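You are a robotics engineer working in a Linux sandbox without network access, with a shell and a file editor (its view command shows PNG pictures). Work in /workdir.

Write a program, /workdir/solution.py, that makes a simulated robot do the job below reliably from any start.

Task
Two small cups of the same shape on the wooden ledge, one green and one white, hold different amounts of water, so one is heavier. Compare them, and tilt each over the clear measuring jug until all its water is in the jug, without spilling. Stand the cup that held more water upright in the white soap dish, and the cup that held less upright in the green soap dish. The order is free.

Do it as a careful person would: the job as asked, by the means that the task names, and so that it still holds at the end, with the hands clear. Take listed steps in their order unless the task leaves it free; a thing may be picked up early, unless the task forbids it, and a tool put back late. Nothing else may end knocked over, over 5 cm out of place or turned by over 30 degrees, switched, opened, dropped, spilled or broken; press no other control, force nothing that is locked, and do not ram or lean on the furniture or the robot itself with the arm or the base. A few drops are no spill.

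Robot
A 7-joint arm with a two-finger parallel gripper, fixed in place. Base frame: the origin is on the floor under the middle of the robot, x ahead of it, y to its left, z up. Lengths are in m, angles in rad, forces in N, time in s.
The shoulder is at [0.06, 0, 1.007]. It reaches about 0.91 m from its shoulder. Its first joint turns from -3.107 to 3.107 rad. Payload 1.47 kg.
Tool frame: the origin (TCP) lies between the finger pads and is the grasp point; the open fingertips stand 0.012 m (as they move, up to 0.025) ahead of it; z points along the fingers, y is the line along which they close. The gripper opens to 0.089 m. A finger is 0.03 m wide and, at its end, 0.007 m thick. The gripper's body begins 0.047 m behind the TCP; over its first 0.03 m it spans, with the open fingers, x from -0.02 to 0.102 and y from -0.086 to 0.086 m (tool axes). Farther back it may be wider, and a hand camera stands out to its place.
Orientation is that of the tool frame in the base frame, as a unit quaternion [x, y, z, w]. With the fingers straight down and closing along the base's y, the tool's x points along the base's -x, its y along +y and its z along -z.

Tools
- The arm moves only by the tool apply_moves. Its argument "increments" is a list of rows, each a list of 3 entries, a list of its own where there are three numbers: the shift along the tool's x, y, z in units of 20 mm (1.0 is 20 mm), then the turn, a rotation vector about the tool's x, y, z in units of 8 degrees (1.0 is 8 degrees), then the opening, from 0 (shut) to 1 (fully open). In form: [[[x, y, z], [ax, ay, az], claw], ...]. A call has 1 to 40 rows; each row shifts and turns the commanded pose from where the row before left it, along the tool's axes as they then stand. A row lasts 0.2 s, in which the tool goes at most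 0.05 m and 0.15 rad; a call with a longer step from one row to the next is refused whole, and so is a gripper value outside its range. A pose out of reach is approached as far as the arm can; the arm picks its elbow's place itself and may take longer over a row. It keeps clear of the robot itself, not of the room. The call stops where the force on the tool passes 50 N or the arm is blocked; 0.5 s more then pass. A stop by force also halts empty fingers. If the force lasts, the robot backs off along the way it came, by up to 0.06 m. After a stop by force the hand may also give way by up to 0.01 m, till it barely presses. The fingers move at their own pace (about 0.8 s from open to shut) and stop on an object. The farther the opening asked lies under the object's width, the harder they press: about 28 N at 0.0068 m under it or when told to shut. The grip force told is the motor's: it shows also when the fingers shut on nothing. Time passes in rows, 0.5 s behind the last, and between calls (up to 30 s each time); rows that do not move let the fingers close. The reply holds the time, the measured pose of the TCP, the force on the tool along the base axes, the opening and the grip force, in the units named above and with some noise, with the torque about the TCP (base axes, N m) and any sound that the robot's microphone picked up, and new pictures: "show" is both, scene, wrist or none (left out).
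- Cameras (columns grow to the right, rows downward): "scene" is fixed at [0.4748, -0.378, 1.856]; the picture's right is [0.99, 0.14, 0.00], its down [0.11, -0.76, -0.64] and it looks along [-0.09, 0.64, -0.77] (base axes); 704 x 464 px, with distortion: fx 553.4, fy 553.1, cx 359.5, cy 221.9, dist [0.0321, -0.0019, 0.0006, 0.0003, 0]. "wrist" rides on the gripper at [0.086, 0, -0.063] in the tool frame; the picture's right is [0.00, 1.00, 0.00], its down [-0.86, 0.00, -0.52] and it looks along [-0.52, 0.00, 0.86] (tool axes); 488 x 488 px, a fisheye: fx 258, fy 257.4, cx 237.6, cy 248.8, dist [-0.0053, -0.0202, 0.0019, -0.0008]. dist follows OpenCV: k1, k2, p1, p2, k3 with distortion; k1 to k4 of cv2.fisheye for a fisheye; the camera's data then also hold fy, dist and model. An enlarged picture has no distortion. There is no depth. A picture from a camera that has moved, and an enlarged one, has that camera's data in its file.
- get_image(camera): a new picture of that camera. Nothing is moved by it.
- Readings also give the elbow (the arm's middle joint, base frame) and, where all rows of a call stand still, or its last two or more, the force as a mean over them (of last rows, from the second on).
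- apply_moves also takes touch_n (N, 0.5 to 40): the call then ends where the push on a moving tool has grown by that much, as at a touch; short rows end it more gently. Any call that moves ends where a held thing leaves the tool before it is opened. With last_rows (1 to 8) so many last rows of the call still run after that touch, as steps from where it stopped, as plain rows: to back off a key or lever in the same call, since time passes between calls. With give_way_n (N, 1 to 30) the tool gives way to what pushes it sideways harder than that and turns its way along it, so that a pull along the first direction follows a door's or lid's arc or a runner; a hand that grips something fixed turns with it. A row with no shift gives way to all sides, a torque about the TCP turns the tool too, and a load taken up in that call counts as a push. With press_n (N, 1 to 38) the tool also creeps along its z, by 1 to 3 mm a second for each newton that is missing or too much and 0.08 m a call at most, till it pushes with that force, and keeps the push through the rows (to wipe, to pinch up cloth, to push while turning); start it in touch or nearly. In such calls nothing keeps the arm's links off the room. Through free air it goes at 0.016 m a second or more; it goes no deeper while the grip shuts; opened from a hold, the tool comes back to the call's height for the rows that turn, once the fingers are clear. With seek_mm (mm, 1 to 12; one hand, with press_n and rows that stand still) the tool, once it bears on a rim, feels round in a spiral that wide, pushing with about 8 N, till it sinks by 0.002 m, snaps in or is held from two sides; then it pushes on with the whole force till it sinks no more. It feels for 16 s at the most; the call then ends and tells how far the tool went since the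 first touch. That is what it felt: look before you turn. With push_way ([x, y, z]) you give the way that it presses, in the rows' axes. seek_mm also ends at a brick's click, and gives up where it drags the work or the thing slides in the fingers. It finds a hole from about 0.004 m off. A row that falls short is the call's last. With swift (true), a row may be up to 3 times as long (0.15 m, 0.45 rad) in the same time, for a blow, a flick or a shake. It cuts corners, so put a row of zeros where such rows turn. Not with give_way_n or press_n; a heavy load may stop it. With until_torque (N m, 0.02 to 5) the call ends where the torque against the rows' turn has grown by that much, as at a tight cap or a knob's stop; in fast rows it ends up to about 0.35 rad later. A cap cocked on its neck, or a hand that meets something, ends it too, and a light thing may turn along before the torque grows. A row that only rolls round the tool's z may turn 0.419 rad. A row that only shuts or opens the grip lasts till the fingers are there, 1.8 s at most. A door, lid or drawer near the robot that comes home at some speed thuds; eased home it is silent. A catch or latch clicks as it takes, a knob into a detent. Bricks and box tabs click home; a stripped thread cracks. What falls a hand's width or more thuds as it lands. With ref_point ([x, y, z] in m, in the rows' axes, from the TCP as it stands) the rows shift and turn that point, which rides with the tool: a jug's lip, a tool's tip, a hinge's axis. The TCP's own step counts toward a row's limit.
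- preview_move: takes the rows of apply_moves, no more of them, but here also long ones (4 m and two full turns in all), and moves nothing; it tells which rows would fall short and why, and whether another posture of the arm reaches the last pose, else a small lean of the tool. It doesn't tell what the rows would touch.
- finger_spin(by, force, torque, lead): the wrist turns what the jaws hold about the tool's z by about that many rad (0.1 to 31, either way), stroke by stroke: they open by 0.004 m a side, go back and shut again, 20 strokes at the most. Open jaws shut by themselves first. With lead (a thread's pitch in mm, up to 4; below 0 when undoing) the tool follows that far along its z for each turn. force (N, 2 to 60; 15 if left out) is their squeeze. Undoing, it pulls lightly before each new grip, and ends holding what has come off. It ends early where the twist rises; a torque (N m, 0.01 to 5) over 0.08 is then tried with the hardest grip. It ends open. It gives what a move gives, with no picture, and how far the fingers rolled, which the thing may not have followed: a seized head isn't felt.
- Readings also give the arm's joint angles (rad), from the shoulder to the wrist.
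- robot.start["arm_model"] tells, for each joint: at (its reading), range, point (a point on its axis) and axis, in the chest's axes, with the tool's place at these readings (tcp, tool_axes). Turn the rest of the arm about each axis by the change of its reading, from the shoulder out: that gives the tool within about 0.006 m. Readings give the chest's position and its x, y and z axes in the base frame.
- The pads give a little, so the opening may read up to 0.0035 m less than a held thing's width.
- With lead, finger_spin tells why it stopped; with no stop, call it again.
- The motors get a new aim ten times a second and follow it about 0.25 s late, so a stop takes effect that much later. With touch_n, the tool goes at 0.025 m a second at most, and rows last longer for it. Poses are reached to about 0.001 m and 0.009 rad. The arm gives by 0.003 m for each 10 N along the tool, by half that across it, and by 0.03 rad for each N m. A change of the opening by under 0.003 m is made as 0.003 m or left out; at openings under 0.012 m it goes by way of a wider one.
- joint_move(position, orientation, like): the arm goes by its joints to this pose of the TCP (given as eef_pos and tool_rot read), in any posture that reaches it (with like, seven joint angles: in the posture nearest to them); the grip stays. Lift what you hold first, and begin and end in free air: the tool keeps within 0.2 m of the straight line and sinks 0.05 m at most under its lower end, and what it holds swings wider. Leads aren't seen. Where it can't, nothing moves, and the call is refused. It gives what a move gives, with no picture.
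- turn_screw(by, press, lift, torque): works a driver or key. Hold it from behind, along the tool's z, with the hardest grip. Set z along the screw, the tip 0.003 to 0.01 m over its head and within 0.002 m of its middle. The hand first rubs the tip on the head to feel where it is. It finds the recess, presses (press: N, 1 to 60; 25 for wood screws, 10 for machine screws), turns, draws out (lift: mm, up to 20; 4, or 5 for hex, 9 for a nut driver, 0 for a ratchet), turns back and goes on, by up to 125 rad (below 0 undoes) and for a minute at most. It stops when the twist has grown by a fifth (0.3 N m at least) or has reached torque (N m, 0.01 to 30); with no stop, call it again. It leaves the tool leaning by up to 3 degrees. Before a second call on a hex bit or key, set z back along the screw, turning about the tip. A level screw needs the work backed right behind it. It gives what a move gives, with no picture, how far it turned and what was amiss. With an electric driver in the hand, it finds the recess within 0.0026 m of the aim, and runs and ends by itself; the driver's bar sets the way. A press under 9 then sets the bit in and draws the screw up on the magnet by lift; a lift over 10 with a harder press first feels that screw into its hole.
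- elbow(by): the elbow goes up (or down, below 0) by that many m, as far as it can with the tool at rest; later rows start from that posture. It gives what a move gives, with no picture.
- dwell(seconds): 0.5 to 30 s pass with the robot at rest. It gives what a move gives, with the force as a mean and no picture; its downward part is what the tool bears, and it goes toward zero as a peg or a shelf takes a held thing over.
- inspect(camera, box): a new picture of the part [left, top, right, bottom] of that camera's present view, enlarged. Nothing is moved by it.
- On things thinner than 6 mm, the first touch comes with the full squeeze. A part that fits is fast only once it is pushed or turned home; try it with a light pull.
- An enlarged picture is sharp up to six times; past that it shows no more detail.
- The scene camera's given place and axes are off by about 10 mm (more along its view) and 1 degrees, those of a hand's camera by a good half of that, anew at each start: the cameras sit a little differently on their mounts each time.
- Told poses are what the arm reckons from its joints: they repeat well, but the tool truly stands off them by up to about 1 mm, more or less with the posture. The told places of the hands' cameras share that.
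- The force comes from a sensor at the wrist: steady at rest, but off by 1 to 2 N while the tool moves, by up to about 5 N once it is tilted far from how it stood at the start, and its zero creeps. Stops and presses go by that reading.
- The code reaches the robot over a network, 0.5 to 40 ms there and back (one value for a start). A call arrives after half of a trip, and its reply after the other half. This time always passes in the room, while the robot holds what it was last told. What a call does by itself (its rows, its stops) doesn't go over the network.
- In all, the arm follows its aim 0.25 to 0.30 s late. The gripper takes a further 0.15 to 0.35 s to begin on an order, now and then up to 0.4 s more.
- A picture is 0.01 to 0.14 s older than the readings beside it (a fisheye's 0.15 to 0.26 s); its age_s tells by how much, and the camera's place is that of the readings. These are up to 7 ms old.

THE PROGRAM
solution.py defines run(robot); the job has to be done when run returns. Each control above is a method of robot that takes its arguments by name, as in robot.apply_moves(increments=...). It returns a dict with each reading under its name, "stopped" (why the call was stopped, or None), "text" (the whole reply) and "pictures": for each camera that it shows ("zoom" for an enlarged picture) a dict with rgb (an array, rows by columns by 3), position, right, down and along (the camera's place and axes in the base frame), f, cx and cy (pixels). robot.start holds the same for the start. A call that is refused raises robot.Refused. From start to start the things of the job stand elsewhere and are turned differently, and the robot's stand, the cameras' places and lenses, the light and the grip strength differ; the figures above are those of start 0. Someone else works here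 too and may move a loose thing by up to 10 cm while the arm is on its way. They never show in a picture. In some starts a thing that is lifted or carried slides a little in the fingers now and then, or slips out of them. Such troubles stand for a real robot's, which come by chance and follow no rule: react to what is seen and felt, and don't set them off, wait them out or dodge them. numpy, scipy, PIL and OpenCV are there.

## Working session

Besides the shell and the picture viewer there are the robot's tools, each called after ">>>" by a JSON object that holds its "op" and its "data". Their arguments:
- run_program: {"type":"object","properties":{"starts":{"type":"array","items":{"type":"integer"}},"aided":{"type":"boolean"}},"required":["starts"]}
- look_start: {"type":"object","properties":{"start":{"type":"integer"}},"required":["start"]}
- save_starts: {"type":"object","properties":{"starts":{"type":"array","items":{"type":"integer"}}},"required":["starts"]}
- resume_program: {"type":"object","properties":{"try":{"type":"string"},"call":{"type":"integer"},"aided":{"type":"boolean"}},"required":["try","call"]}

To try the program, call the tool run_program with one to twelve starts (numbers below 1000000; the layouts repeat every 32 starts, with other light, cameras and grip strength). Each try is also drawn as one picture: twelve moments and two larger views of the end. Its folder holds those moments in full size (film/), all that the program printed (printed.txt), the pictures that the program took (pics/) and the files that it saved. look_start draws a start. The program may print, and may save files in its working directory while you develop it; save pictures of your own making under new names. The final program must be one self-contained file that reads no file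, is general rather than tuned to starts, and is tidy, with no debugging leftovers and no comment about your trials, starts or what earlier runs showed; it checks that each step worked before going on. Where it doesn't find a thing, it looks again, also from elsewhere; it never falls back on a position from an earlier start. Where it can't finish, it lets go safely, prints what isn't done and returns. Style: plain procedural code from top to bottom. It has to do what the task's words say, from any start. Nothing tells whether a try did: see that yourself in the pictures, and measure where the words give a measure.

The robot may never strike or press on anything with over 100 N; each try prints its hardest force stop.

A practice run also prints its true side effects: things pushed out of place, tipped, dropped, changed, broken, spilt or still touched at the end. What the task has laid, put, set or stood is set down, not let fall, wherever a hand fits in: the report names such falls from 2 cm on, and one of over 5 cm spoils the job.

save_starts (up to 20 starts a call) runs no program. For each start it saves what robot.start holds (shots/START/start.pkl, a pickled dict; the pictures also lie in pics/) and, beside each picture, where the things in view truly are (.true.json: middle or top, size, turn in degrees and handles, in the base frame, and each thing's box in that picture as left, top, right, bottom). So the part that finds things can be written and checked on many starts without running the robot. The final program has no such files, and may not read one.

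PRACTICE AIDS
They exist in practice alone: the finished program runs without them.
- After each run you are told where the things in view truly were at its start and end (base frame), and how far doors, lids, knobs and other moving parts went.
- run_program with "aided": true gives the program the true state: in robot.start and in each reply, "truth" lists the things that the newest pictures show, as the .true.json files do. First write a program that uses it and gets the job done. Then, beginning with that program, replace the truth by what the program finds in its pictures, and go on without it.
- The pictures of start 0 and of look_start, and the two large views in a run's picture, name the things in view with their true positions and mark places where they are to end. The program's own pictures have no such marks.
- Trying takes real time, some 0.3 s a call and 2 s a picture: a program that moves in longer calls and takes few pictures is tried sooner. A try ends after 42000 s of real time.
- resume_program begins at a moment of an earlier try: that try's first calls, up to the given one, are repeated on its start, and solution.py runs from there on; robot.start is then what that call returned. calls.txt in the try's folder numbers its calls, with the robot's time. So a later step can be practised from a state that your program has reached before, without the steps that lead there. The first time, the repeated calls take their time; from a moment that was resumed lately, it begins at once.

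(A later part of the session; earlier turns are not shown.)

```bash
cd /workdir && cat src/c_see.py src/d_find.py
```

```text
# ---------------------------------------------------------------- pictures

def camera_pose(view, mount):
    """The camera's place and axes, corrected by how it sits on its mount (shift, turn)."""
    axes = np.column_stack([view["right"], view["down"], view["along"]])
    return view["position"] + axes @ mount[:3], axes @ turned(mount[3:])


def project(s, view, points):
    place, axes = camera_pose(view, s["mount"])
    seen = (points - place) @ axes
    if view.get("model") == "fisheye":
        off = np.hypot(seen[..., 0], seen[..., 1]) + 1e-9
        angle = np.minimum(np.arctan2(off, seen[..., 2]), 1.45)
        scale = angle * np.polyval([*view["dist"][::-1], 1], angle ** 2) / off
    else:
        scale = 1 / np.maximum(seen[..., 2], 1e-3)
    return seen[..., :2] * scale[..., None] * [view["f"], view.get("fy", view["f"])] + [view["cx"], view["cy"]]


def sample(image, pixels):
    """An image's values at an array of pixel positions; zero outside it."""
    flat = pixels.reshape(-1, pixels.shape[-2], 2).astype(np.float32)
    return cv2.remap(image, flat, None, cv2.INTER_LINEAR).reshape(pixels.shape[:-1] + image.shape[2:])


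def edge_fields(tones, free):
    """Two fields of edge directions, as vectors whose length levels off at 1.

    Field 1 points where the redness grows, which shows clear things against the wood.
    Field 2 has twice the angle of any edge, so that it does not matter which side is the lighter.
    """
    gx, gy = (cv2.Scharr(tones, -1, dx, 1 - dx) / 32 for dx in (1, 0))
    single = np.dstack([gx[..., 1], gy[..., 1]])
    single /= np.linalg.norm(single, axis=2, keepdims=True) + 0.02
    size = np.sqrt(np.sum(gx * gx + gy * gy, axis=2, keepdims=True))
    double = np.dstack([np.sum(gx * gx - gy * gy, axis=2), np.sum(2 * gx * gy, axis=2)])
    double /= size * (size + 0.04) + 1e-9
    return {1: single * free[..., None], 2: double * free[..., None]}


def free_part(s, view):
    """The part of a wrist picture that is neither outside the lens's circle nor hidden by the hand."""
    rows, columns = np.indices(view["rgb"].shape[:2])
    free = (np.hypot(columns - view["cx"], rows - view["cy"]) < 1.03 * view["f"]).astype(np.float32)
    place, axes = tool_pose(s)
    balls = [ball for ball in hand_balls(s["reading"]["opening"]) if ball[0] < 0.05 and ball[2] > -0.08]
    if s["held"] is not None:
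        balls.append((s["held"][0], 0, s["held"][1], CUP_R))
    for *middle, radius in balls:
        middle = place + axes @ middle
        size = view["f"] * np.arcsin(radius / np.linalg.norm(middle - camera_pose(view, s["mount"])[0]))
        cv2.circle(free, np.round(project(s, view, middle)).astype(int).tolist(), int(size) + 4, 0, -1)
    return free


def prepared(s, picture):
    """A picture with its tones (lightness, redness, greenness), its free part and its edges."""
    rgb = cv2.GaussianBlur(picture["rgb"].astype(np.float32), (0, 0), 0.8 * np.sqrt(picture["f"] / 258))
    red, green, blue = np.moveaxis(np.log(rgb + 10), 2, 0)
    tones = np.dstack([(red + green + blue) / 3, 2 * (red - blue), 2 * (2 * green - red - blue)])
    free = free_part(s, picture) if picture.get("model") == "fisheye" else np.ones_like(red)
    return dict(picture, tones=tones, free=free, edges=edge_fields(tones, free))


def look(s):
    """A wrist picture, taken once the arm has come to rest."""
    s["reading"] = s["robot"].apply_moves(increments=[[[0, 0, 0], [0, 0, 0], s["claw"]]], show="wrist")
    return prepared(s, s["reading"]["pictures"]["wrist"])


def level_grid(middle, reach, step):
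    """A square of points in a level plane, laid out as it is seen from above."""
    offsets = np.arange(-reach, reach, step)
    x, y = np.meshgrid(offsets, offsets, indexing="ij")
    return middle + np.dstack([x, y, 0 * x])


# ---------------------------------------------------------------- outlines

def ring(radius, height, count=48):
    """A level ring as short strokes, each a pair of points."""
    angles = (np.arange(count)[:, None] + [-0.05, 0.05]) * 2 * np.pi / count
    radii = radius(angles) if callable(radius) else radius
    return np.dstack([radii * np.cos(angles), radii * np.sin(angles), height + 0 * angles])


def jug_rim(angles):
    return JUG_R + (JUG_SPOUT - JUG_R) * np.exp(-(wrapped(angles - np.pi) / (20 * DEG)) ** 2)


def dish_rim(angles):
    return ((2 * np.cos(angles) / DISH_L) ** 8 + (2 * np.sin(angles) / DISH_W) ** 8) ** -0.125


def outline(name):
    """The edges by which a thing is known, in its own frame; the jug's handle lies along x."""
    if name in CUPS:
        return ring(CUP_R, CUP_H - 0.001)
    if name in DISHES:
        return ring(dish_rim, DISH_H - 0.001, 72)
    sides = [[(x, side * 0.011, JUG_H - 0.013), (x - side * 0.001, side * 0.011, JUG_H - 0.013)]
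             for x in np.linspace(JUG_R + 0.005, JUG_HANDLE - 0.012, 10) for side in (-1, 1)]
    return np.vstack([ring(jug_rim, JUG_H, 72), sides])


def placed(strokes, poses, top):
    """An outline at each of some poses (x, y, yaw) on the ledge."""
    axes = turned(poses[:, 2:] * UP)
    feet = np.column_stack([poses[:, :2], np.full(len(poses), top)])
    return np.einsum("pij,nkj->pnki", axes, strokes) + feet[:, None, None]


def across(ends, field):
    """What an edge field should hold at strokes with these ends in the picture."""
    way = ends[..., 1, :] - ends[..., 0, :]
    angle = field * np.arctan2(way[..., 0], -way[..., 1])
    return np.stack([np.cos(angle), np.sin(angle)], axis=-1)


def agreement(s, view, strokes, field=2):
    """How well a picture's edges run along outlines (up to 1), and the share of each that is in view."""
    ends = project(s, view, strokes)
    pixels = ends.mean(axis=-2)
    shown = sample(view["free"], pixels).mean(axis=-1)
    fit = np.sum(sample(view["edges"][field], pixels) * across(ends, field), axis=-1).mean(axis=-1)
    return fit / np.maximum(shown, 0.05), shown


def climb(rate, start, steps):
    """The best rated parameters near a start, found on ever finer grids."""
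    offsets = combinations(*[np.arange(-2, 3) * step if step else [0.0] for step in steps])
    for scale in (1, 0.4, 0.15):
        tried = start + scale * offsets
        start = tried[np.argmax(rate(tried))]
    return start


def rough_matches(s, view, name, middle, reach):
    """The poses at which a thing's outline best fits the picture, as seen from straight above."""
    strokes, field, step = outline(name), 1 if name == JUG else 2, 0.002
    half = int(np.abs(strokes[..., :2]).max() * 1.2 / step) + 2
    grid = level_grid(np.array([*middle[:2], s["top"]]), reach + half * step, step)
    pixels = project(s, view, grid + strokes[0, 0, 2] * UP)
    tones = cv2.GaussianBlur(sample(view["tones"], pixels), (0, 0), 0.7)
    edges = edge_fields(tones, cv2.erode(sample(view["free"], pixels), None))[field]
    yaws = np.arange(0, 1 if name in CUPS else 180 if name in DISHES else 360, 4) * DEG
    fits = []
    for yaw in yaws:
        ends = (strokes @ turned(yaw * UP).T)[..., [1, 0]] / step + half
        columns, rows = np.round(ends[:, 0]).astype(int).T
        template = np.zeros((2 * half + 1, 2 * half + 1, 2), np.float32)
        template[rows, columns] = across(ends, field)
        fits.append(cv2.matchTemplate(edges, template, cv2.TM_CCORR) / len(strokes))
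    grid, best, best_yaw = grid[half:-half, half:-half], np.max(fits, axis=0), yaws[np.argmax(fits, axis=0)]
    if s["wall"] is not None:
        best[np.abs(s["wall"] - LEDGE_DEPTH / 2 - grid @ heading(s["facing"])) > LEDGE_DEPTH / 2] = 0
    peaks = np.argwhere((best == ndimage.maximum_filter(best, 15)) & (best > 0.12))
    peaks = sorted(map(tuple, peaks), key=lambda peak: -best[peak])[:5]
    return [np.array([*grid[peak][:2], best_yaw[peak]]) for peak in peaks]


def fitted(s, view, name, pose):
    """A rough pose made exact, with its agreement (zero for the wrong colour) and the share in view."""
    strokes, field = outline(name), 1 if name == JUG else 2
    pose = climb(lambda poses: agreement(s, view, placed(strokes, poses, s["top"]), field)[0],
                 pose, (0.0012, 0.0012, 0 if name in CUPS else 4 * DEG))
    fit, shown = agreement(s, view, placed(strokes, pose[None], s["top"]), field)
    inside = project(s, view, placed(strokes * [0.93, 0.93, 1], pose[None], s["top"])[:, :, 0])
    free = sample(view["free"], inside)[0]
    greenness = sample(view["tones"], inside)[0, :, 2] @ free / max(free.sum(), 1) - s["grey"][2]
    return pose, fit[0] * (name == JUG or (greenness > 0.15) == name.startswith("green")), shown[0]


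# ---------------------------------------------------------------- the first survey

def sightings(s, view, name, middle, reach):
    """The poses near a point at which a picture shows a thing, each with its agreement, the best first."""
    tried = [fitted(s, view, name, pose) for pose in rough_matches(s, view, name, middle, reach)]
    return sorted([(pose, fit) for pose, fit, shown in tried if fit > 0.5 and shown > 0.6], key=lambda t: -t[1])


def mark(s, view, base, offsets):
    """A record of where a picture shows some points of a thing, given as offsets from its foot."""
    return view, offsets, project(s, view, base + offsets)


def gather(s, views, view):
    """Add a picture to the others, and take each cup and dish to stand where most of them show it."""
    views.append(view)
    for name in CUPS + DISHES:
        view[name] = [(pose, fit, mark(s, view, [*pose[:2], s["top"]], outline(name)[:1, 0] * UP))
                      for pose, fit in sightings(s, view, name, view["position"], 0.6)]
        groups = [[min(other[name], key=lambda seen: apart(seen[0], pose)) for other in views
                   if any(apart(seen[0], pose) < 0.04 for seen in other[name])]
                  for one in views for pose, _, _ in one[name]]
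        group = max(groups, key=lambda group: sum(fit for _, fit, _ in group), default=[])
        if len(group) > 1:
            s["things"][name], s["marks"][name] = group[-1][0], [record for _, _, record in group]


def calibrate(s):
    """Work out the camera's seat, the ledge's height and the things' places that suit all marks best."""
    names = list(s["marks"])
    usual = np.concatenate([np.zeros(6), [LEDGE_H], *[s["things"][name][:2] for name in names]])
    spread = np.array([0.005, 0.005, 0.01] + [0.6 * DEG] * 3 + [0.004] * (1 + 2 * len(names)))

    def misses(values):
        scaled = usual + spread * values
        s["mount"], s["top"] = scaled[:6], scaled[6]
        out = [values[:7]]
        for name, place in zip(names, scaled[7:].reshape(-1, 2)):
            s["things"][name] = np.array([*place, s["things"][name][2]])
            out += [np.ravel(project(s, view, foot(s, name) + offsets) - pixels) / view["f"] / 0.002
                    for view, offsets, pixels in s["marks"][name]]
        return np.concatenate(out)

    misses(optimize.least_squares(misses, np.zeros(len(usual)), loss="soft_l1").x)


def find_wall(s, view, facings):
    """The direction in which the wall lies, from the ledge's long edges, and its distance that way."""
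    middle, depths, widths = row_middle(s), np.arange(-0.25, 0.2, 0.001), np.arange(-0.3, 0.3, 0.005)
    steps = []
    for facing in facings:
        grid = middle + depths[:, None, None] * heading(facing) + widths[:, None] * heading(facing + 90 * DEG)
        pixels = project(s, view, grid)
        slopes = ndimage.gaussian_filter1d(sample(view["tones"], pixels) @ [-1, 1, 0], 2, axis=0, order=1)
        steps.append(np.median(slopes * sample(view["free"], pixels), axis=1))
    best = np.argmax(np.max(steps, axis=1))
    back_edge = depths[np.argmax(steps[best] * (depths > 0.02))]
    return facings[best], middle @ heading(facings[best]) + back_edge + LEDGE_SLIT


def find_tall(s, views):
    """Thin cylinders over the spots of the ledge above which no picture shows anything but pale stuff."""
    ahead, left = heading(s["facing"]), heading(s["facing"] + 90 * DEG)
    depths = s["wall"] - np.arange(0.005, LEDGE_DEPTH, 0.005)
    widths = row_middle(s) @ left + np.arange(-0.5, 0.5, 0.005)
    grid = depths[:, None, None] * ahead + widths[:, None] * left + s["top"] * UP
    columns = grid + np.arange(0, 0.2, 0.003)[:, None, None, None] * UP
    redness = np.max([sample((view["tones"][..., 1] - s["grey"][1]) * view["free"], project(s, view, columns))
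                      for view in views], axis=(0, 1))
    pale = ndimage.binary_opening(redness < 0.6 * np.median(redness), iterations=3)
    pale &= apart(grid, foot(s, JUG)) > JUG_HANDLE
    return [(x, y, 0.028, SURVEY_H) for x, y, _ in grid[pale & ~ndimage.binary_erosion(pale)]]


def survey(s):
    """Turn the camera up and find the things, the wall and whatever else stands tall on the ledge."""
    views, first = [], prepared(s, s["reading"]["pictures"]["wrist"])
    tones = first["tones"][first["free"] > 0]
    s["grey"] = np.median(tones[tones[:, 0] > np.percentile(tones[:, 0], 80)], axis=0)
    gather(s, views, first)

    start = tool_pose(s)
    for share in (1, 0.5, 0, -0.5):
        here, yaw = tool_pose(s), share * bearing(s, start[0])
        there = np.array([*s["shoulder"][:2], start[0][2]]) + 0.35 * heading(yaw), tool_axes(yaw, 65 * DEG)
        halfway = (here[0] + there[0]) / 2, here[1] @ turned(-s["reading"]["joint angles"][6] / 2 * UP)
        follow(s, straight(here, halfway, 0.02, False) + straight(halfway, there, 0.02, False))
        gather(s, views, look(s))
        if s["things"]:
            break
    else:
        return False
    s["facing"], s["wall"] = find_wall(s, views[-1], bearing(s, row_middle(s)) + np.arange(-80, 80, 1.5) * DEG)

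    for aside in (0, 0.05, -0.05):
        for side in (0, 1, -1, 0):
            place = row_middle(s) + (aside + 0.15 * side) * heading(s["facing"] + 90 * DEG)
            place = off_wall(s, place + SURVEY_H * UP, LEDGE_DEPTH - 0.01)
            travel(s, place, tool_axes(s["facing"] + 40 * side * DEG, (50 if side else 75) * DEG))
            gather(s, views, look(s))
            calibrate(s)
            if not side:
                s["facing"], s["wall"] = find_wall(s, views[-1], s["facing"] + np.arange(-15, 15, 0.25) * DEG)
        jugs = sightings(s, views[-1], JUG, views[-1]["position"], 0.15)
        if jugs and len(s["things"]) == len(CUPS + DISHES):
            s["things"][JUG] = jugs[0][0]
            s["middle"], s["tall"] = row_middle(s), find_tall(s, views)
            return True
    return False


# ---------------------------------------------------------------- finding things again

def still_there(s, view, name):
    """Whether a picture shows a thing, or the part of it that can be in view, where it was last found."""
    _, fit, shown = fitted(s, view, name, s["things"][name])
    return fit > 0.55 and shown > 0.1


def lookout(s, point):
    """A pose high over the ledge from which a point is seen past the fingers and what they hold."""
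    left = heading(s["facing"] + 90 * DEG)
    aside = (point - s["middle"]) @ left
    if s["held"] is None:
        yaw, pitch, back = s["facing"], 65 * DEG, 0.07
    else:
        yaw, pitch, back = s["facing"] + np.copysign(55 * DEG, aside), s["held"][2], 0.12
    place = point - back * heading(yaw) + SURVEY_H * UP
    aside = (place - s["middle"]) @ left
    return off_wall(s, place + (np.clip(aside, -0.2, 0.2) - aside) * left, 0.12), tool_axes(yaw, pitch)


def find(s, *names):
    """Look for things from above, from further places if need be, and note where all in view stand now."""
    missing = list(names)
    for aside in (0, 0.03, -0.1, 0.1, 0.25, -0.25):
        travel(s, *lookout(s, foot(s, missing[0]) + aside * heading(s["facing"] + 90 * DEG)))
        view = look(s)
        for name in s["things"]:
            for pose, _ in sightings(s, view, name, view["position"], 0.13 if name == JUG else 0.3)[:1]:
                if apart(pose, s["things"][name]) > 0.007:
                    s["things"][name] = pose
                    s["marks"].pop(name, None)
                if name in missing:
                    missing.remove(name)
        if not missing:
            return True
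    print("Not found:", ", ".join(missing))
    return False


# ---------------------------------------------------------------- looking into a cup

def close_up(s, view, rim):
    """An enlarged picture of what lies round a cup's rim."""
    pixels = project(s, view, rim + ring(1.5 * CUP_R, 0)[:, 0]).clip(0, np.array(view["free"].shape[::-1]) - 1)
    box = np.concatenate([pixels.min(axis=0), pixels.max(axis=0)]).astype(int).tolist()
    return prepared(s, s["robot"].inspect(camera="wrist", box=box)["pictures"]["zoom"])


def inner_radius(depth):
    return CUP_FLOOR_R + (CUP_MOUTH_R - CUP_FLOOR_R) * depth / CUP_DEPTH


def fit_cup(s, view, rim, most_tilt=0.0, water=0.0):
    """The middle of a cup's rim, its axes (tilted about the fingers' line at most) and how well the rim fits."""
    axes = turned(tool_angles(s, tool_pose(s)[1])[0] * UP)
    lip = np.vstack([ring(CUP_R, -0.001, 32), ring((CUP_R + CUP_MOUTH_R) / 2, 0, 32), ring(CUP_MOUTH_R, -0.001, 32)])
    whole = np.vstack([lip, ring(CUP_FLOOR_R, -CUP_DEPTH)])

    def rate(tried, strokes=whole):
        tilts = axes @ turned(tried[:, 3:] * [0, 1, 0])
        lines = np.einsum("pij,nkj->pnki", tilts, strokes, optimize=True)
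        if water and strokes is whole:
            surfaces = ring(inner_radius(water), 0) + (water - CUP_DEPTH) * tilts[:, None, None, :, 2]
            lines = np.hstack([lines, surfaces])
        return agreement(s, view, lines + (rim + tried[:, :3] @ axes.T)[:, None, None])[0]

    tried = combinations(np.linspace(-0.009, 0.009, 31), np.linspace(-0.0048, 0.0048, 17),
                         np.linspace(-0.015, 0.009, 17), [0.0])
    tried = tried[np.argmax(rate(tried, lip))] + combinations(
        np.linspace(-0.003, 0.003, 13), [-0.0006, 0, 0.0006], np.linspace(-0.0045, 0.0045, 7),
        np.arange(-most_tilt, most_tilt + 0.01, 1.5 * DEG))
    best = climb(rate, tried[np.argmax(rate(tried))], (0.0002, 0.0002, 0.0005, min(most_tilt, 0.5 * DEG)))
    return rim + axes @ best[:3], axes @ turned([0, best[3], 0]), rate(best[None], lip)[0]


def water_depth(s, view, rim, axes):
    """The height over a cup's floor of the clearest line round its inner wall; None if there is none."""
    depths = np.arange(-0.003, CUP_DEPTH - 0.005, 0.0005)
    wall = rim + np.array([ring(inner_radius(depth), depth - CUP_DEPTH, 128)[:, 0] for depth in depths]) @ axes.T
    slopes = ndimage.gaussian_filter(sample(view["tones"], project(s, view, wall)), (2, 3, 0), order=(1, 0, 0),
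                                     mode=("nearest", "wrap", "nearest"))
    lines = np.median(np.linalg.norm(slopes, axis=2), axis=1)
    return depths[np.argmax(lines)] if lines.max() > 2.5 * np.median(lines) else None
```

```bash
cd /workdir && cat src/e_job.py dev/wrap.py dev/sum.py
```

```text
# ---------------------------------------------------------------- the steps of the job

def hover_over(s, cup):
    """Bring the open hand just over a cup, and measure the cup's exact place and the depth of its water."""
    s["claw"] = OPEN
    for _ in range(4):
        rise(s)
        if not find(s, JUG, cup):
            return False
        base = foot(s, cup)
        axes = tool_axes(freest_yaw(s, base + GRASP_H * UP, PITCH, OPEN * SPAN, cup), PITCH)
        if not (travel(s, off_wall(s, base + CARRY_H * UP, WALL_ROOM), axes)
                and go(s, base + HOVER_H * UP, axes, 0.005, touch_n=5)):
            continue
        view = look(s)
        if not still_there(s, view, cup):
            continue
        view = close_up(s, view, base + CUP_H * UP)
        rim, upright, fit = fit_cup(s, view, base + CUP_H * UP)
        if fit < 0.35:
            continue
        s["things"][cup][:2] = rim[:2]
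        s["water"][cup] = water_depth(s, view, rim, upright)
        if cup in s["marks"]:
            s["marks"][cup].append(mark(s, view, rim - CUP_H * UP, ring(CUP_R, CUP_H, 4)[:, 0]))
            calibrate(s)
        return True
    return False


def compare(s):
    """Look into both cups; give them in the order less water, more water, or None if that stays unclear."""
    for _ in range(3):
        if not all(hover_over(s, cup) for cup in CUPS):
            return None
        depths = [s["water"][cup] for cup in CUPS]
        if None not in depths and abs(depths[0] - depths[1]) > 0.001:
            print(", ".join(f"{cup}: {1000 * s['water'][cup]:.0f} mm of water" for cup in CUPS))
            return sorted(CUPS, key=s["water"].get)
    return None


def holding(s, cup):
    """Whether the cup is still between the fingers; if not, it is to be looked for under the hand."""
    if s["held"] is not None and s["reading"]["opening"] < SHUT * SPAN + 0.004:
        s["held"], s["laden"] = None, False
        s["things"][cup][:2] = tool_pose(s)[0][:2]
        print(f"The {cup} is no longer in the fingers.")
    return s["held"] is not None


def check_grip(s, cup):
    """Measure how the held cup sits in the fingers; give the wrist picture and the depth of the water."""
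    view, (place, axes) = look(s), tool_pose(s)
    rim = place + axes @ [s["held"][0], 0, s["held"][1]]
    near = close_up(s, view, rim)
    rim, cup_axes, fit = fit_cup(s, near, rim, 24 * DEG, s["water"][cup])
    if fit < 0.3:
        return view, None
    (x, _, z), up = axes.T @ (rim - place), axes.T @ cup_axes[:, 2]
    s["held"] = np.array([x, z, np.arctan2(-up[2], up[0])])
    return view, water_depth(s, near, rim, cup_axes)


def pick_up(s, cup):
    """Take a cup by its sides and lift it to the carrying height."""
    place, axes = tool_pose(s)
    if np.linalg.norm(foot(s, cup) + HOVER_H * UP - place) > 0.008 and not hover_over(s, cup):
        return False
    base, axes = foot(s, cup), tool_pose(s)[1]
    place = base + GRASP_H * UP
    if not (go(s, base + HOVER_H * UP, axes) and go(s, place, axes, 0.005, touch_n=4)
            and still_there(s, look(s), cup)):
        return False
    s["marks"].pop(cup, None)
    set_claw(s, SHUT)
    if abs(s["reading"]["opening"] - 2 * CUP_R) > 0.008:
        set_claw(s, OPEN)
        return False
    x, _, z = axes.T @ UP * (CUP_H - GRASP_H)
    s["held"], s["laden"], s["home"] = np.array([x, z, PITCH]), cup not in s["poured"], base
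    if go(s, off_wall(s, place + 0.008 * UP, CUP_R + 0.014), axes, 0.004):
        go(s, off_wall(s, base + CARRY_H * UP, WALL_ROOM), axes, 0.01)
    if holding(s, cup):
        check_grip(s, cup)
    return holding(s, cup)


def pour(s, cup):
    """Tilt the held cup over the jug, in one brisk turn about its lip, till it is seen to be empty."""
    tilts, confirmed = np.linspace(0, 108, 19) * DEG, False
    for _ in range(4):
        rise(s)
        plan = freest_pour(s, cup)
        arrived = travel(s, *pouring_poses(s, plan, tilts)[0])
        if not holding(s, cup):
            return False
        if not arrived:
            continue
        view, _ = check_grip(s, cup)
        if not (confirmed or still_there(s, view, JUG)):
            before = foot(s, JUG)
            if not (find(s, JUG) and holding(s, cup)):
                return False
            confirmed = apart(before, foot(s, JUG)) == 0
            continue
        poses = pouring_poses(s, plan, tilts)
        tipped = go(s, *poses[0]) and follow(s, poses + [poses[-1]] * 12)
        reached = np.argmax([np.sum(axes * tool_pose(s)[1]) for _, axes in poses])
        follow(s, poses[reached::-1])
        if tipped:
            s["water"][cup], s["laden"] = 0.0, False
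        if not holding(s, cup):
            return False
        depth = check_grip(s, cup)[1]
        if tipped and (depth is None or depth < 0.003):
            s["poured"].add(cup)
            return True
    return False


def set_down(s, cup, spot):
    """Lower the held cup onto a spot just under it, and let go if it is felt to stand there."""
    place, axes = holding_pose(s, spot + CUP_H * UP, tool_angles(s, tool_pose(s)[1])[0])
    if go(s, place + 0.028 * UP, axes, 0.005, touch_n=5):
        go(s, place - 0.012 * UP, axes, 0.003, touch_n=3)
    if not (holding(s, cup) and s["reading"]["stopped"] and tool_pose(s)[0][2] < place[2] + 0.008):
        return False
    set_claw(s, LOOSE)
    s["held"], s["laden"] = None, False
    s["things"][cup][:2] = spot[:2]
    rise(s)
    return True


def carry_over(s, cup, spot):
    """Bring the held cup, upright, a little way over a spot."""
    rise(s)
    yaw = freest_yaw(s, spot + GRASP_H * UP, s["held"][2], LOOSE * SPAN, cup)
    place, axes = holding_pose(s, spot + (CUP_H + 0.05) * UP, yaw)
    high = off_wall(s, np.array([*place[:2], s["top"] + CARRY_H]), WALL_ROOM)
    return travel(s, high, axes) and go(s, place, axes, 0.005, touch_n=5)


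def put_in(s, cup, dish):
    """Stand the held cup in the middle of a dish."""
    confirmed = False
    for _ in range(4):
        spot = foot(s, dish) + DISH_FLOOR * UP
        if holding(s, cup) and carry_over(s, cup, spot) and holding(s, cup):
            view, _ = check_grip(s, cup)
            if (confirmed or still_there(s, view, dish)) and set_down(s, cup, spot):
                return True
        rise(s)
        if not (holding(s, cup) and find(s, dish)):
            return False
        confirmed = apart(spot, foot(s, dish)) == 0
    return False


def put_back(s, cup):
    """If a cup is still held, stand it where it was taken from."""
    for _ in range(3):
        if holding(s, cup) and carry_over(s, cup, s["home"]) and holding(s, cup):
            check_grip(s, cup)
            set_down(s, cup, s["home"])
    if holding(s, cup):
        place, axes = tool_pose(s)
        go(s, np.array([*place[:2], s["top"] + GRASP_H]), axes, 0.004, touch_n=3)
        set_claw(s, LOOSE)
        s["held"], s["laden"] = None, False
    rise(s)


def stands_in(s, cup, dish):
    """Whether a fresh picture shows the cup's rim level over the floor of the dish."""
    if not find(s, dish, cup):
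        return False
    offset = turned(-s["things"][dish][2] * UP) @ (foot(s, cup) - foot(s, dish))
    return abs(offset[0]) < DISH_L / 2 - CUP_R and abs(offset[1]) < DISH_W / 2 - CUP_R + 0.003


def serve(s, cup, dish):
    """Empty a cup into the jug and stand it in a dish, taking it up anew where a step fails."""
    for _ in range(5):
        if pick_up(s, cup) and (cup in s["poured"] or pour(s, cup)):
            put_in(s, cup, dish)
        put_back(s, cup)
        if cup in s["poured"] and stands_in(s, cup, dish):
            return True
    return False


def run(robot):
    start = robot.start
    s = dict(robot=robot, reading=start, claw=OPEN,
             shoulder=np.add(start["chest position"], start["arm_model"]["point"][0]),
             mount=np.zeros(6), marks={},
             top=LEDGE_H, facing=0.0, wall=None, things={},
             held=None, laden=False, water={}, poured=set())
    if not survey(s):
        print("Nothing is done: the cups, the dishes and the jug were not all found.")
        return
    order = compare(s)
    if order is None:
        rise(s)
        print("Nothing is done: the water in the cups could not be compared.")
        return
    goals = dict(zip(order, ("green dish", "white dish")))
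    for cup in CUPS[::-1]:
        serve(s, cup, goals[cup])
    for cup in CUPS:
        if cup not in s["poured"]:
            print(f"Not done: the {cup} is neither emptied into the jug nor in the {goals[cup]}.")
        elif stands_in(s, cup, goals[cup]) or serve(s, cup, goals[cup]):
            print(f"The {cup} is emptied into the jug and stands in the {goals[cup]}.")
        else:
            print(f"Not done: the {cup} is emptied, but does not stand in the {goals[cup]}.")


# ======== development only
import pickle, sys, traceback, time as _time
_LOG=[]; _OUT=open('out.txt','w',buffering=1); _D=[0]
np.set_printoptions(precision=3,suppress=True,linewidth=200)
def _p(*a): print('  '*_D[0],*a,file=_OUT)
def _short(v):
    if isinstance(v,dict): return '{}'
    if isinstance(v,(tuple,list)): return '('+','.join(_short(x) for x in v[:6])+')'
    if isinstance(v,np.ndarray): return '' if v.ndim>1 else str(v)
    if isinstance(v,float): return '%.4g'%v
    return str(v)
def _trace(name,enter=True):
    f=globals()[name]
    def g(s,*a,**k):
        if enter: _p('>',name,_short(a),'t',s['reading']['time'])
        _D[0]+=1
        try: r=f(s,*a,**k)
        finally: _D[0]-=1
        extra=''
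        if name=='check_grip' and s['held'] is not None:
            extra='held %s %.1f'%((s['held'][:2]*1000).round(1),s['held'][2]/DEG)
            for t in s['reading'].get('truth',[]):
                if t['name']=='candle cup' and np.linalg.norm(t['centre']-tool_pose(s)[0])<0.06: extra+=' TRUE tilt %s pitch %.1f %s'%(t['tilt'],tool_angles(s,tool_pose(s)[1])[1]/DEG,(tool_pose(s)[1].T@(t['centre']-tool_pose(s)[0])*1000).round(1))
        if name in('survey','hover_over'): extra='mount %s top %.4f wall %.3f facing %.1f'%((s['mount']*1000).round(1),s['top'],s['wall'],s['facing']/DEG)
        if name in('survey','find'): extra+=' '+str({k[:7]:_short(v) for k,v in s['things'].items()})
        if name=='still_there': extra=_short(fitted(s,*a,s['things'][a[1]]))
        if name=='freest_yaw': extra='yaw %.0f gaps %s'%((r-s['facing'])/DEG,gaps(s,[(np.array([*a[0][:2],h]),tool_axes(r,a[1])) for h in np.linspace(a[0][2],s['top']+CARRY_H,8)],a[2],a[3]))
        if name=='freest_pour': extra='way %.0f gaps %s'%((r[0]-s['facing'])/DEG,gaps(s,pouring_poses(s,r,np.linspace(0,110,8)*DEG),0.06,a[0]))
        _p('<',name,'' if enter else _short(a),_short(r),extra); return r
    globals()[name]=g
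for _n in 'survey hover_over find pick_up pour set_down put_in stands_in serve'.split(): _trace(_n)
for _n in 'check_grip still_there fit_cup water_depth freest_yaw freest_pour'.split(): _trace(_n,False)
_follow=follow
def follow(s,path,**o):
    ok=_follow(s,path,**o); r=s['reading']
    if not ok: _p('SHORT',r['time'],((tool_pose(s)[0]-path[-1][0])*1000).round(1),(r['stopped'] or '')[:90],r['opening'],r['contact_force'],'' if r['stopped'] else r['joint angles'])
    if 'sound' in r['text']: _p('SOUND',[l for l in r['text'].splitlines() if 'sound' in l])
    return ok
_unwind=unwind
def unwind(s):
    r=s['reading']; _unwind(s)
    if s['reading'] is not r: _p('UNWIND',r['joint angles'],'->',s['reading']['joint angles'],s['reading']['stopped'])
_prepared=prepared
def prepared(s,picture):
    st={k:(dict((a,np.copy(b)) for a,b in v.items()) if k=='things' else dict(v) if k=='water' else v) for k,v in s.items() if k not in('robot','marks','reading')}
    st['reading']={k:v for k,v in s['reading'].items() if k!='pictures'}
    _LOG.append(([f.name for f in traceback.extract_stack()[-7:-1] if f.name!='g'],st,picture)); return _prepared(s,picture)
_run=run
def run(robot):
    try: _run(robot)
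    except Exception: traceback.print_exc(file=_OUT); print('CRASH',traceback.format_exc()[-600:])
    pickle.dump(_LOG,open('log.pkl','wb')); _p('cpu',_time.process_time())
import sys,glob,re
for run in sorted(glob.glob('/workdir/runs/%s_start*'%sys.argv[1]),key=lambda r:int(r.split('start')[-1])):
    try: L=open(run+'/out.txt').read().splitlines()
    except Exception as e: print(run,e); continue
    st={}; gp=[]; held=[]; odd=[]; fc=[]; td=[]; un=0; wd=[]
    for i,l in enumerate(L):
        l=l.strip()
        m=re.match(r'< still_there \(\{\},\w+ (\w+)\) (\w+) \(.*\],([-\d.e]+),([-\d.e]+)\)',l)
        if m:
            if m[2]=='True': st.setdefault(m[1],[]).append(float(m[3]))
            else: odd.append(l)
        elif 'gaps' in l: gp.append([float(x) for x in l.split('gaps')[1].strip(' []').split()])
        elif l.startswith('< check_grip'):
            if 'held' in l: held.append(l.split('held')[1].split('TRUE')[0].split(']')[1].strip()[:-2])
            wd.append(re.search(r'\(\{\},([^)]*)\)',l)[1])
        elif l.startswith('< fit_cup'): fc.append(float(l.split(',')[-1].strip(') ')))
        elif l.startswith('SHORT') and 'set_down' in L[i-1] and 'True' in L[i+1]: td.append(l.split(']')[0].split()[-1])
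        elif l.startswith('UNWIND'): un+=1
        elif l.startswith(('SHORT','SOUND','Trace','File')) or 'Error' in l or (l.startswith('<') and ' False' in l[:20]): odd.append(l[:170])
    print(run.split('/')[-1],'fits',{k:round(min(v),2) for k,v in st.items()},'rim',min(fc or [0]),'gaps',[min(g[k] for g in gp) for k in (0,1)] if gp else '','pitch',' '.join(held),'depth',' '.join(w if w=='None' else '%.0f'%(float(w)*1000) for w in wd),'touch',*td,'unw',un)
    for o in odd[:int(sys.argv[2]) if len(sys.argv)>2 else 6]: print('     ',o)
```

```bash
cd /workdir && cat runs/013_start6/out.txt | sed -n 1,200p | cut -c1-220 | grep -n -A12 -B6 "pick_up" | head -120; grep -n "" runs/013_start6/calls.txt | cut -c1-200 | sed -n 55,75p
```

```text
14-   < freest_yaw ([0.428 0.431 0.976],0.7854,0.07654,white cup) 0.2661 yaw -30 gaps [0.01  0.012]
15-   < still_there ({},white cup) True ([0.427 0.431 0.   ],0.7296,1.0)
16-   < fit_cup ({},[0.428 0.431 0.983]) ([0.427 0.431 0.983],,0.6205) 
17-   < water_depth ({},[0.427 0.431 0.983],) 0.0125 
18- < hover_over  True mount [ -0.9  -0.7  -7.5 -18.   -0.3  16.9] top 0.9300 wall 0.660 facing 45.2
19- > serve (white cup,green dish) t 75.2
20:   > pick_up (white cup) t 75.2
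21-     < still_there ({},white cup) True ([0.428 0.431 0.   ],0.7627,0.9166667)
22-       < fit_cup ({},[0.423 0.425 1.162],0.4189,0.0125) ([0.423 0.426 1.162],,0.6577) 
23-       < water_depth ({},[0.423 0.426 1.162],) 0.013 
24-     < check_grip (white cup) ({},0.013) held [ 5.  -4.2] 44.1
25:   < pick_up  True 
26-   > pour (white cup) t 88.4
27-     < freest_pour (white cup) (-0.7811,0.1396,0.014) way -90 gaps [0.019 0.016]
28-       < fit_cup ({},[0.505 0.298 1.146],0.4189,0.0125) ([0.504 0.298 1.146],,0.589) 
29-       < water_depth ({},[0.504 0.298 1.146],) 0.012 
30-     < check_grip (white cup) ({},0.012) held [ 4.  -5.4] 45.2
31-     < still_there ({},clear jug) True ([0.525 0.3   2.454],0.8845,0.42212975)
32-       < fit_cup ({},[0.505 0.299 1.147],0.4189,0) ([0.505 0.299 1.147],,0.5755) 
33-       < water_depth ({},[0.505 0.299 1.147],) -0.0005 
34-     < check_grip (white cup) ({},-0.0005) held [ 4.1 -5.3] 46.1
35-   < pour  True 
36-   > put_in (white cup,green dish) t 107.5
37-     < freest_yaw ([0.282 0.471 0.98 ],0.805,0.0712,white cup) 1.313 yaw 30 gaps [0.085 0.041]
--
46-   > stands_in (white cup,green dish) t 134.8
47-     > find (green dish,white cup) t 134.8
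48-     < find  True  {'green c': '[0.56  0.153 0.   ]', 'white c': '[0.282 0.471 0.   ]', 'green d': '[0.282 0.471 0.67 ]', 'white d': '[0.638 0.09  0.848]', 'clear j': '[0.525 0.298 2.454]'}
49-   < stands_in  True 
50- < serve  True 
51- > serve (green cup,white dish) t 138.1
52:   > pick_up (green cup) t 138.1
53-     > hover_over (green cup) t 138.1
54-       > find (clear jug,green cup) t 138.1
55-       < find  True  {'green c': '[0.56  0.153 0.   ]', 'white c': '[0.282 0.471 0.   ]', 'green d': '[0.282 0.471 0.67 ]', 'white d': '[0.638 0.09  0.848]', 'clear j': '[0.525 0.298 2.454]'}
56-       < freest_yaw ([0.56  0.153 0.976],0.7854,0.07654,green cup) 0.877 yaw 5 gaps [0.129 0.038]
57-       < still_there ({},green cup) True ([0.56  0.153 0.   ],0.8239,1.0)
58-       < fit_cup ({},[0.56  0.153 0.983]) ([0.56  0.153 0.983],,0.7007) 
59-       < water_depth ({},[0.56  0.153 0.983],) 0.0305 
60-     < hover_over  True mount [ -1.3   0.1  -6.  -16.2  -0.1  16.3] top 0.9283 wall 0.660 facing 45.2
61-     < still_there ({},green cup) True ([0.56  0.154 0.   ],0.8192,0.8964844)
62-     SHORT 164.2 [  0.2   0.6 -84.7] stopped in row 10: the held thing left the tool; the commanded pose is now the measured on 0.0445 [-0.4, -0.4, 1.7] 
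63:   < pick_up  False 
64:   > pick_up (green cup) t 166.8
65-     > hover_over (green cup) t 166.8
66-       > find (clear jug,green cup) t 166.8
67-       < find  True  {'green c': '[0.571 0.15  0.   ]', 'white c': '[0.282 0.471 0.   ]', 'green d': '[0.281 0.471 0.67 ]', 'white d': '[0.638 0.09  0.848]', 'clear j': '[0.525 0.298 2.454]'}
68-       < freest_yaw ([0.571 0.15  0.974],0.7854,0.07654,green cup) 0.6152 yaw -10 gaps [0.122 0.04 ]
69-       < still_there ({},green cup) True ([0.571 0.151 0.   ],0.8362,1.0)
70-       < fit_cup ({},[0.571 0.15  0.981]) ([0.57  0.15  0.981],,0.6755) 
71-       < water_depth ({},[0.57  0.15  0.981],) 0.0285 
72-     < hover_over  True mount [ -1.3   0.1  -6.  -16.2  -0.1  16.3] top 0.9283 wall 0.660 facing 45.2
73-     < still_there ({},green cup) True ([0.571 0.151 0.   ],0.7904,0.9036458)
74-       < fit_cup ({},[0.57  0.151 1.158],0.4189,0.0285) ([0.569 0.151 1.148],,0.6907) 
75-       < water_depth ({},[0.569 0.151 1.148],) 0.0295 
76-     < check_grip (green cup) ({},0.0295) held [-2.8  1.4] 46.2
77:   < pick_up  True 
78-   > pour (green cup) t 194.5
79-     < freest_pour (green cup) (-0.7811,0.1396,0.014) way -90 gaps [0.019 0.019]
80-       < fit_cup ({},[0.506 0.298 1.146],0.4189,0.0285) ([0.506 0.298 1.146],,0.6371) 
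81-       < water_depth ({},[0.506 0.298 1.146],) 0.029 
82-     < check_grip (green cup) ({},0.029) held [-3.1  1.1] 46.7
83-     < still_there ({},clear jug) True ([0.525 0.3   2.454],0.81,0.39609164)
84-       < fit_cup ({},[0.505 0.298 1.146],0.4189,0) ([0.503 0.3   1.143],,0.5101) 
85-       < water_depth ({},[0.503 0.3   1.143],) -0.0005 
86-     < check_grip (green cup) ({},-0.0005) held [-7.   1.5] 48.2
87-   < pour  True 
88-   > put_in (green cup,white dish) t 214.9
89-     < freest_yaw ([0.638 0.09  0.978],0.8417,0.0712,green cup) 0.1789 yaw -35 gaps [0.103 0.082]
55:55 153.1 s apply_moves
56:56 153.8 s apply_moves
57:57 153.9 s inspect
58:58 155.3 s apply_moves
59:59 158.3 s apply_moves
60:60 159.1 s apply_moves
61:61 160.7 s apply_moves
62:62 161.9 s apply_moves
63:63 164.2 s apply_moves
64:64 166.8 s apply_moves
65:65 169.6 s apply_moves
66:66 170.3 s apply_moves
67:67 174.4 s apply_moves
68:68 180.4 s apply_moves
69:69 181.2 s apply_moves
70:70 181.2 s inspect
71:71 182.6 s apply_moves
72:72 185.6 s apply_moves
73:73 186.3 s apply_moves
74:74 187.9 s apply_moves
75:75 189.3 s apply_moves
```

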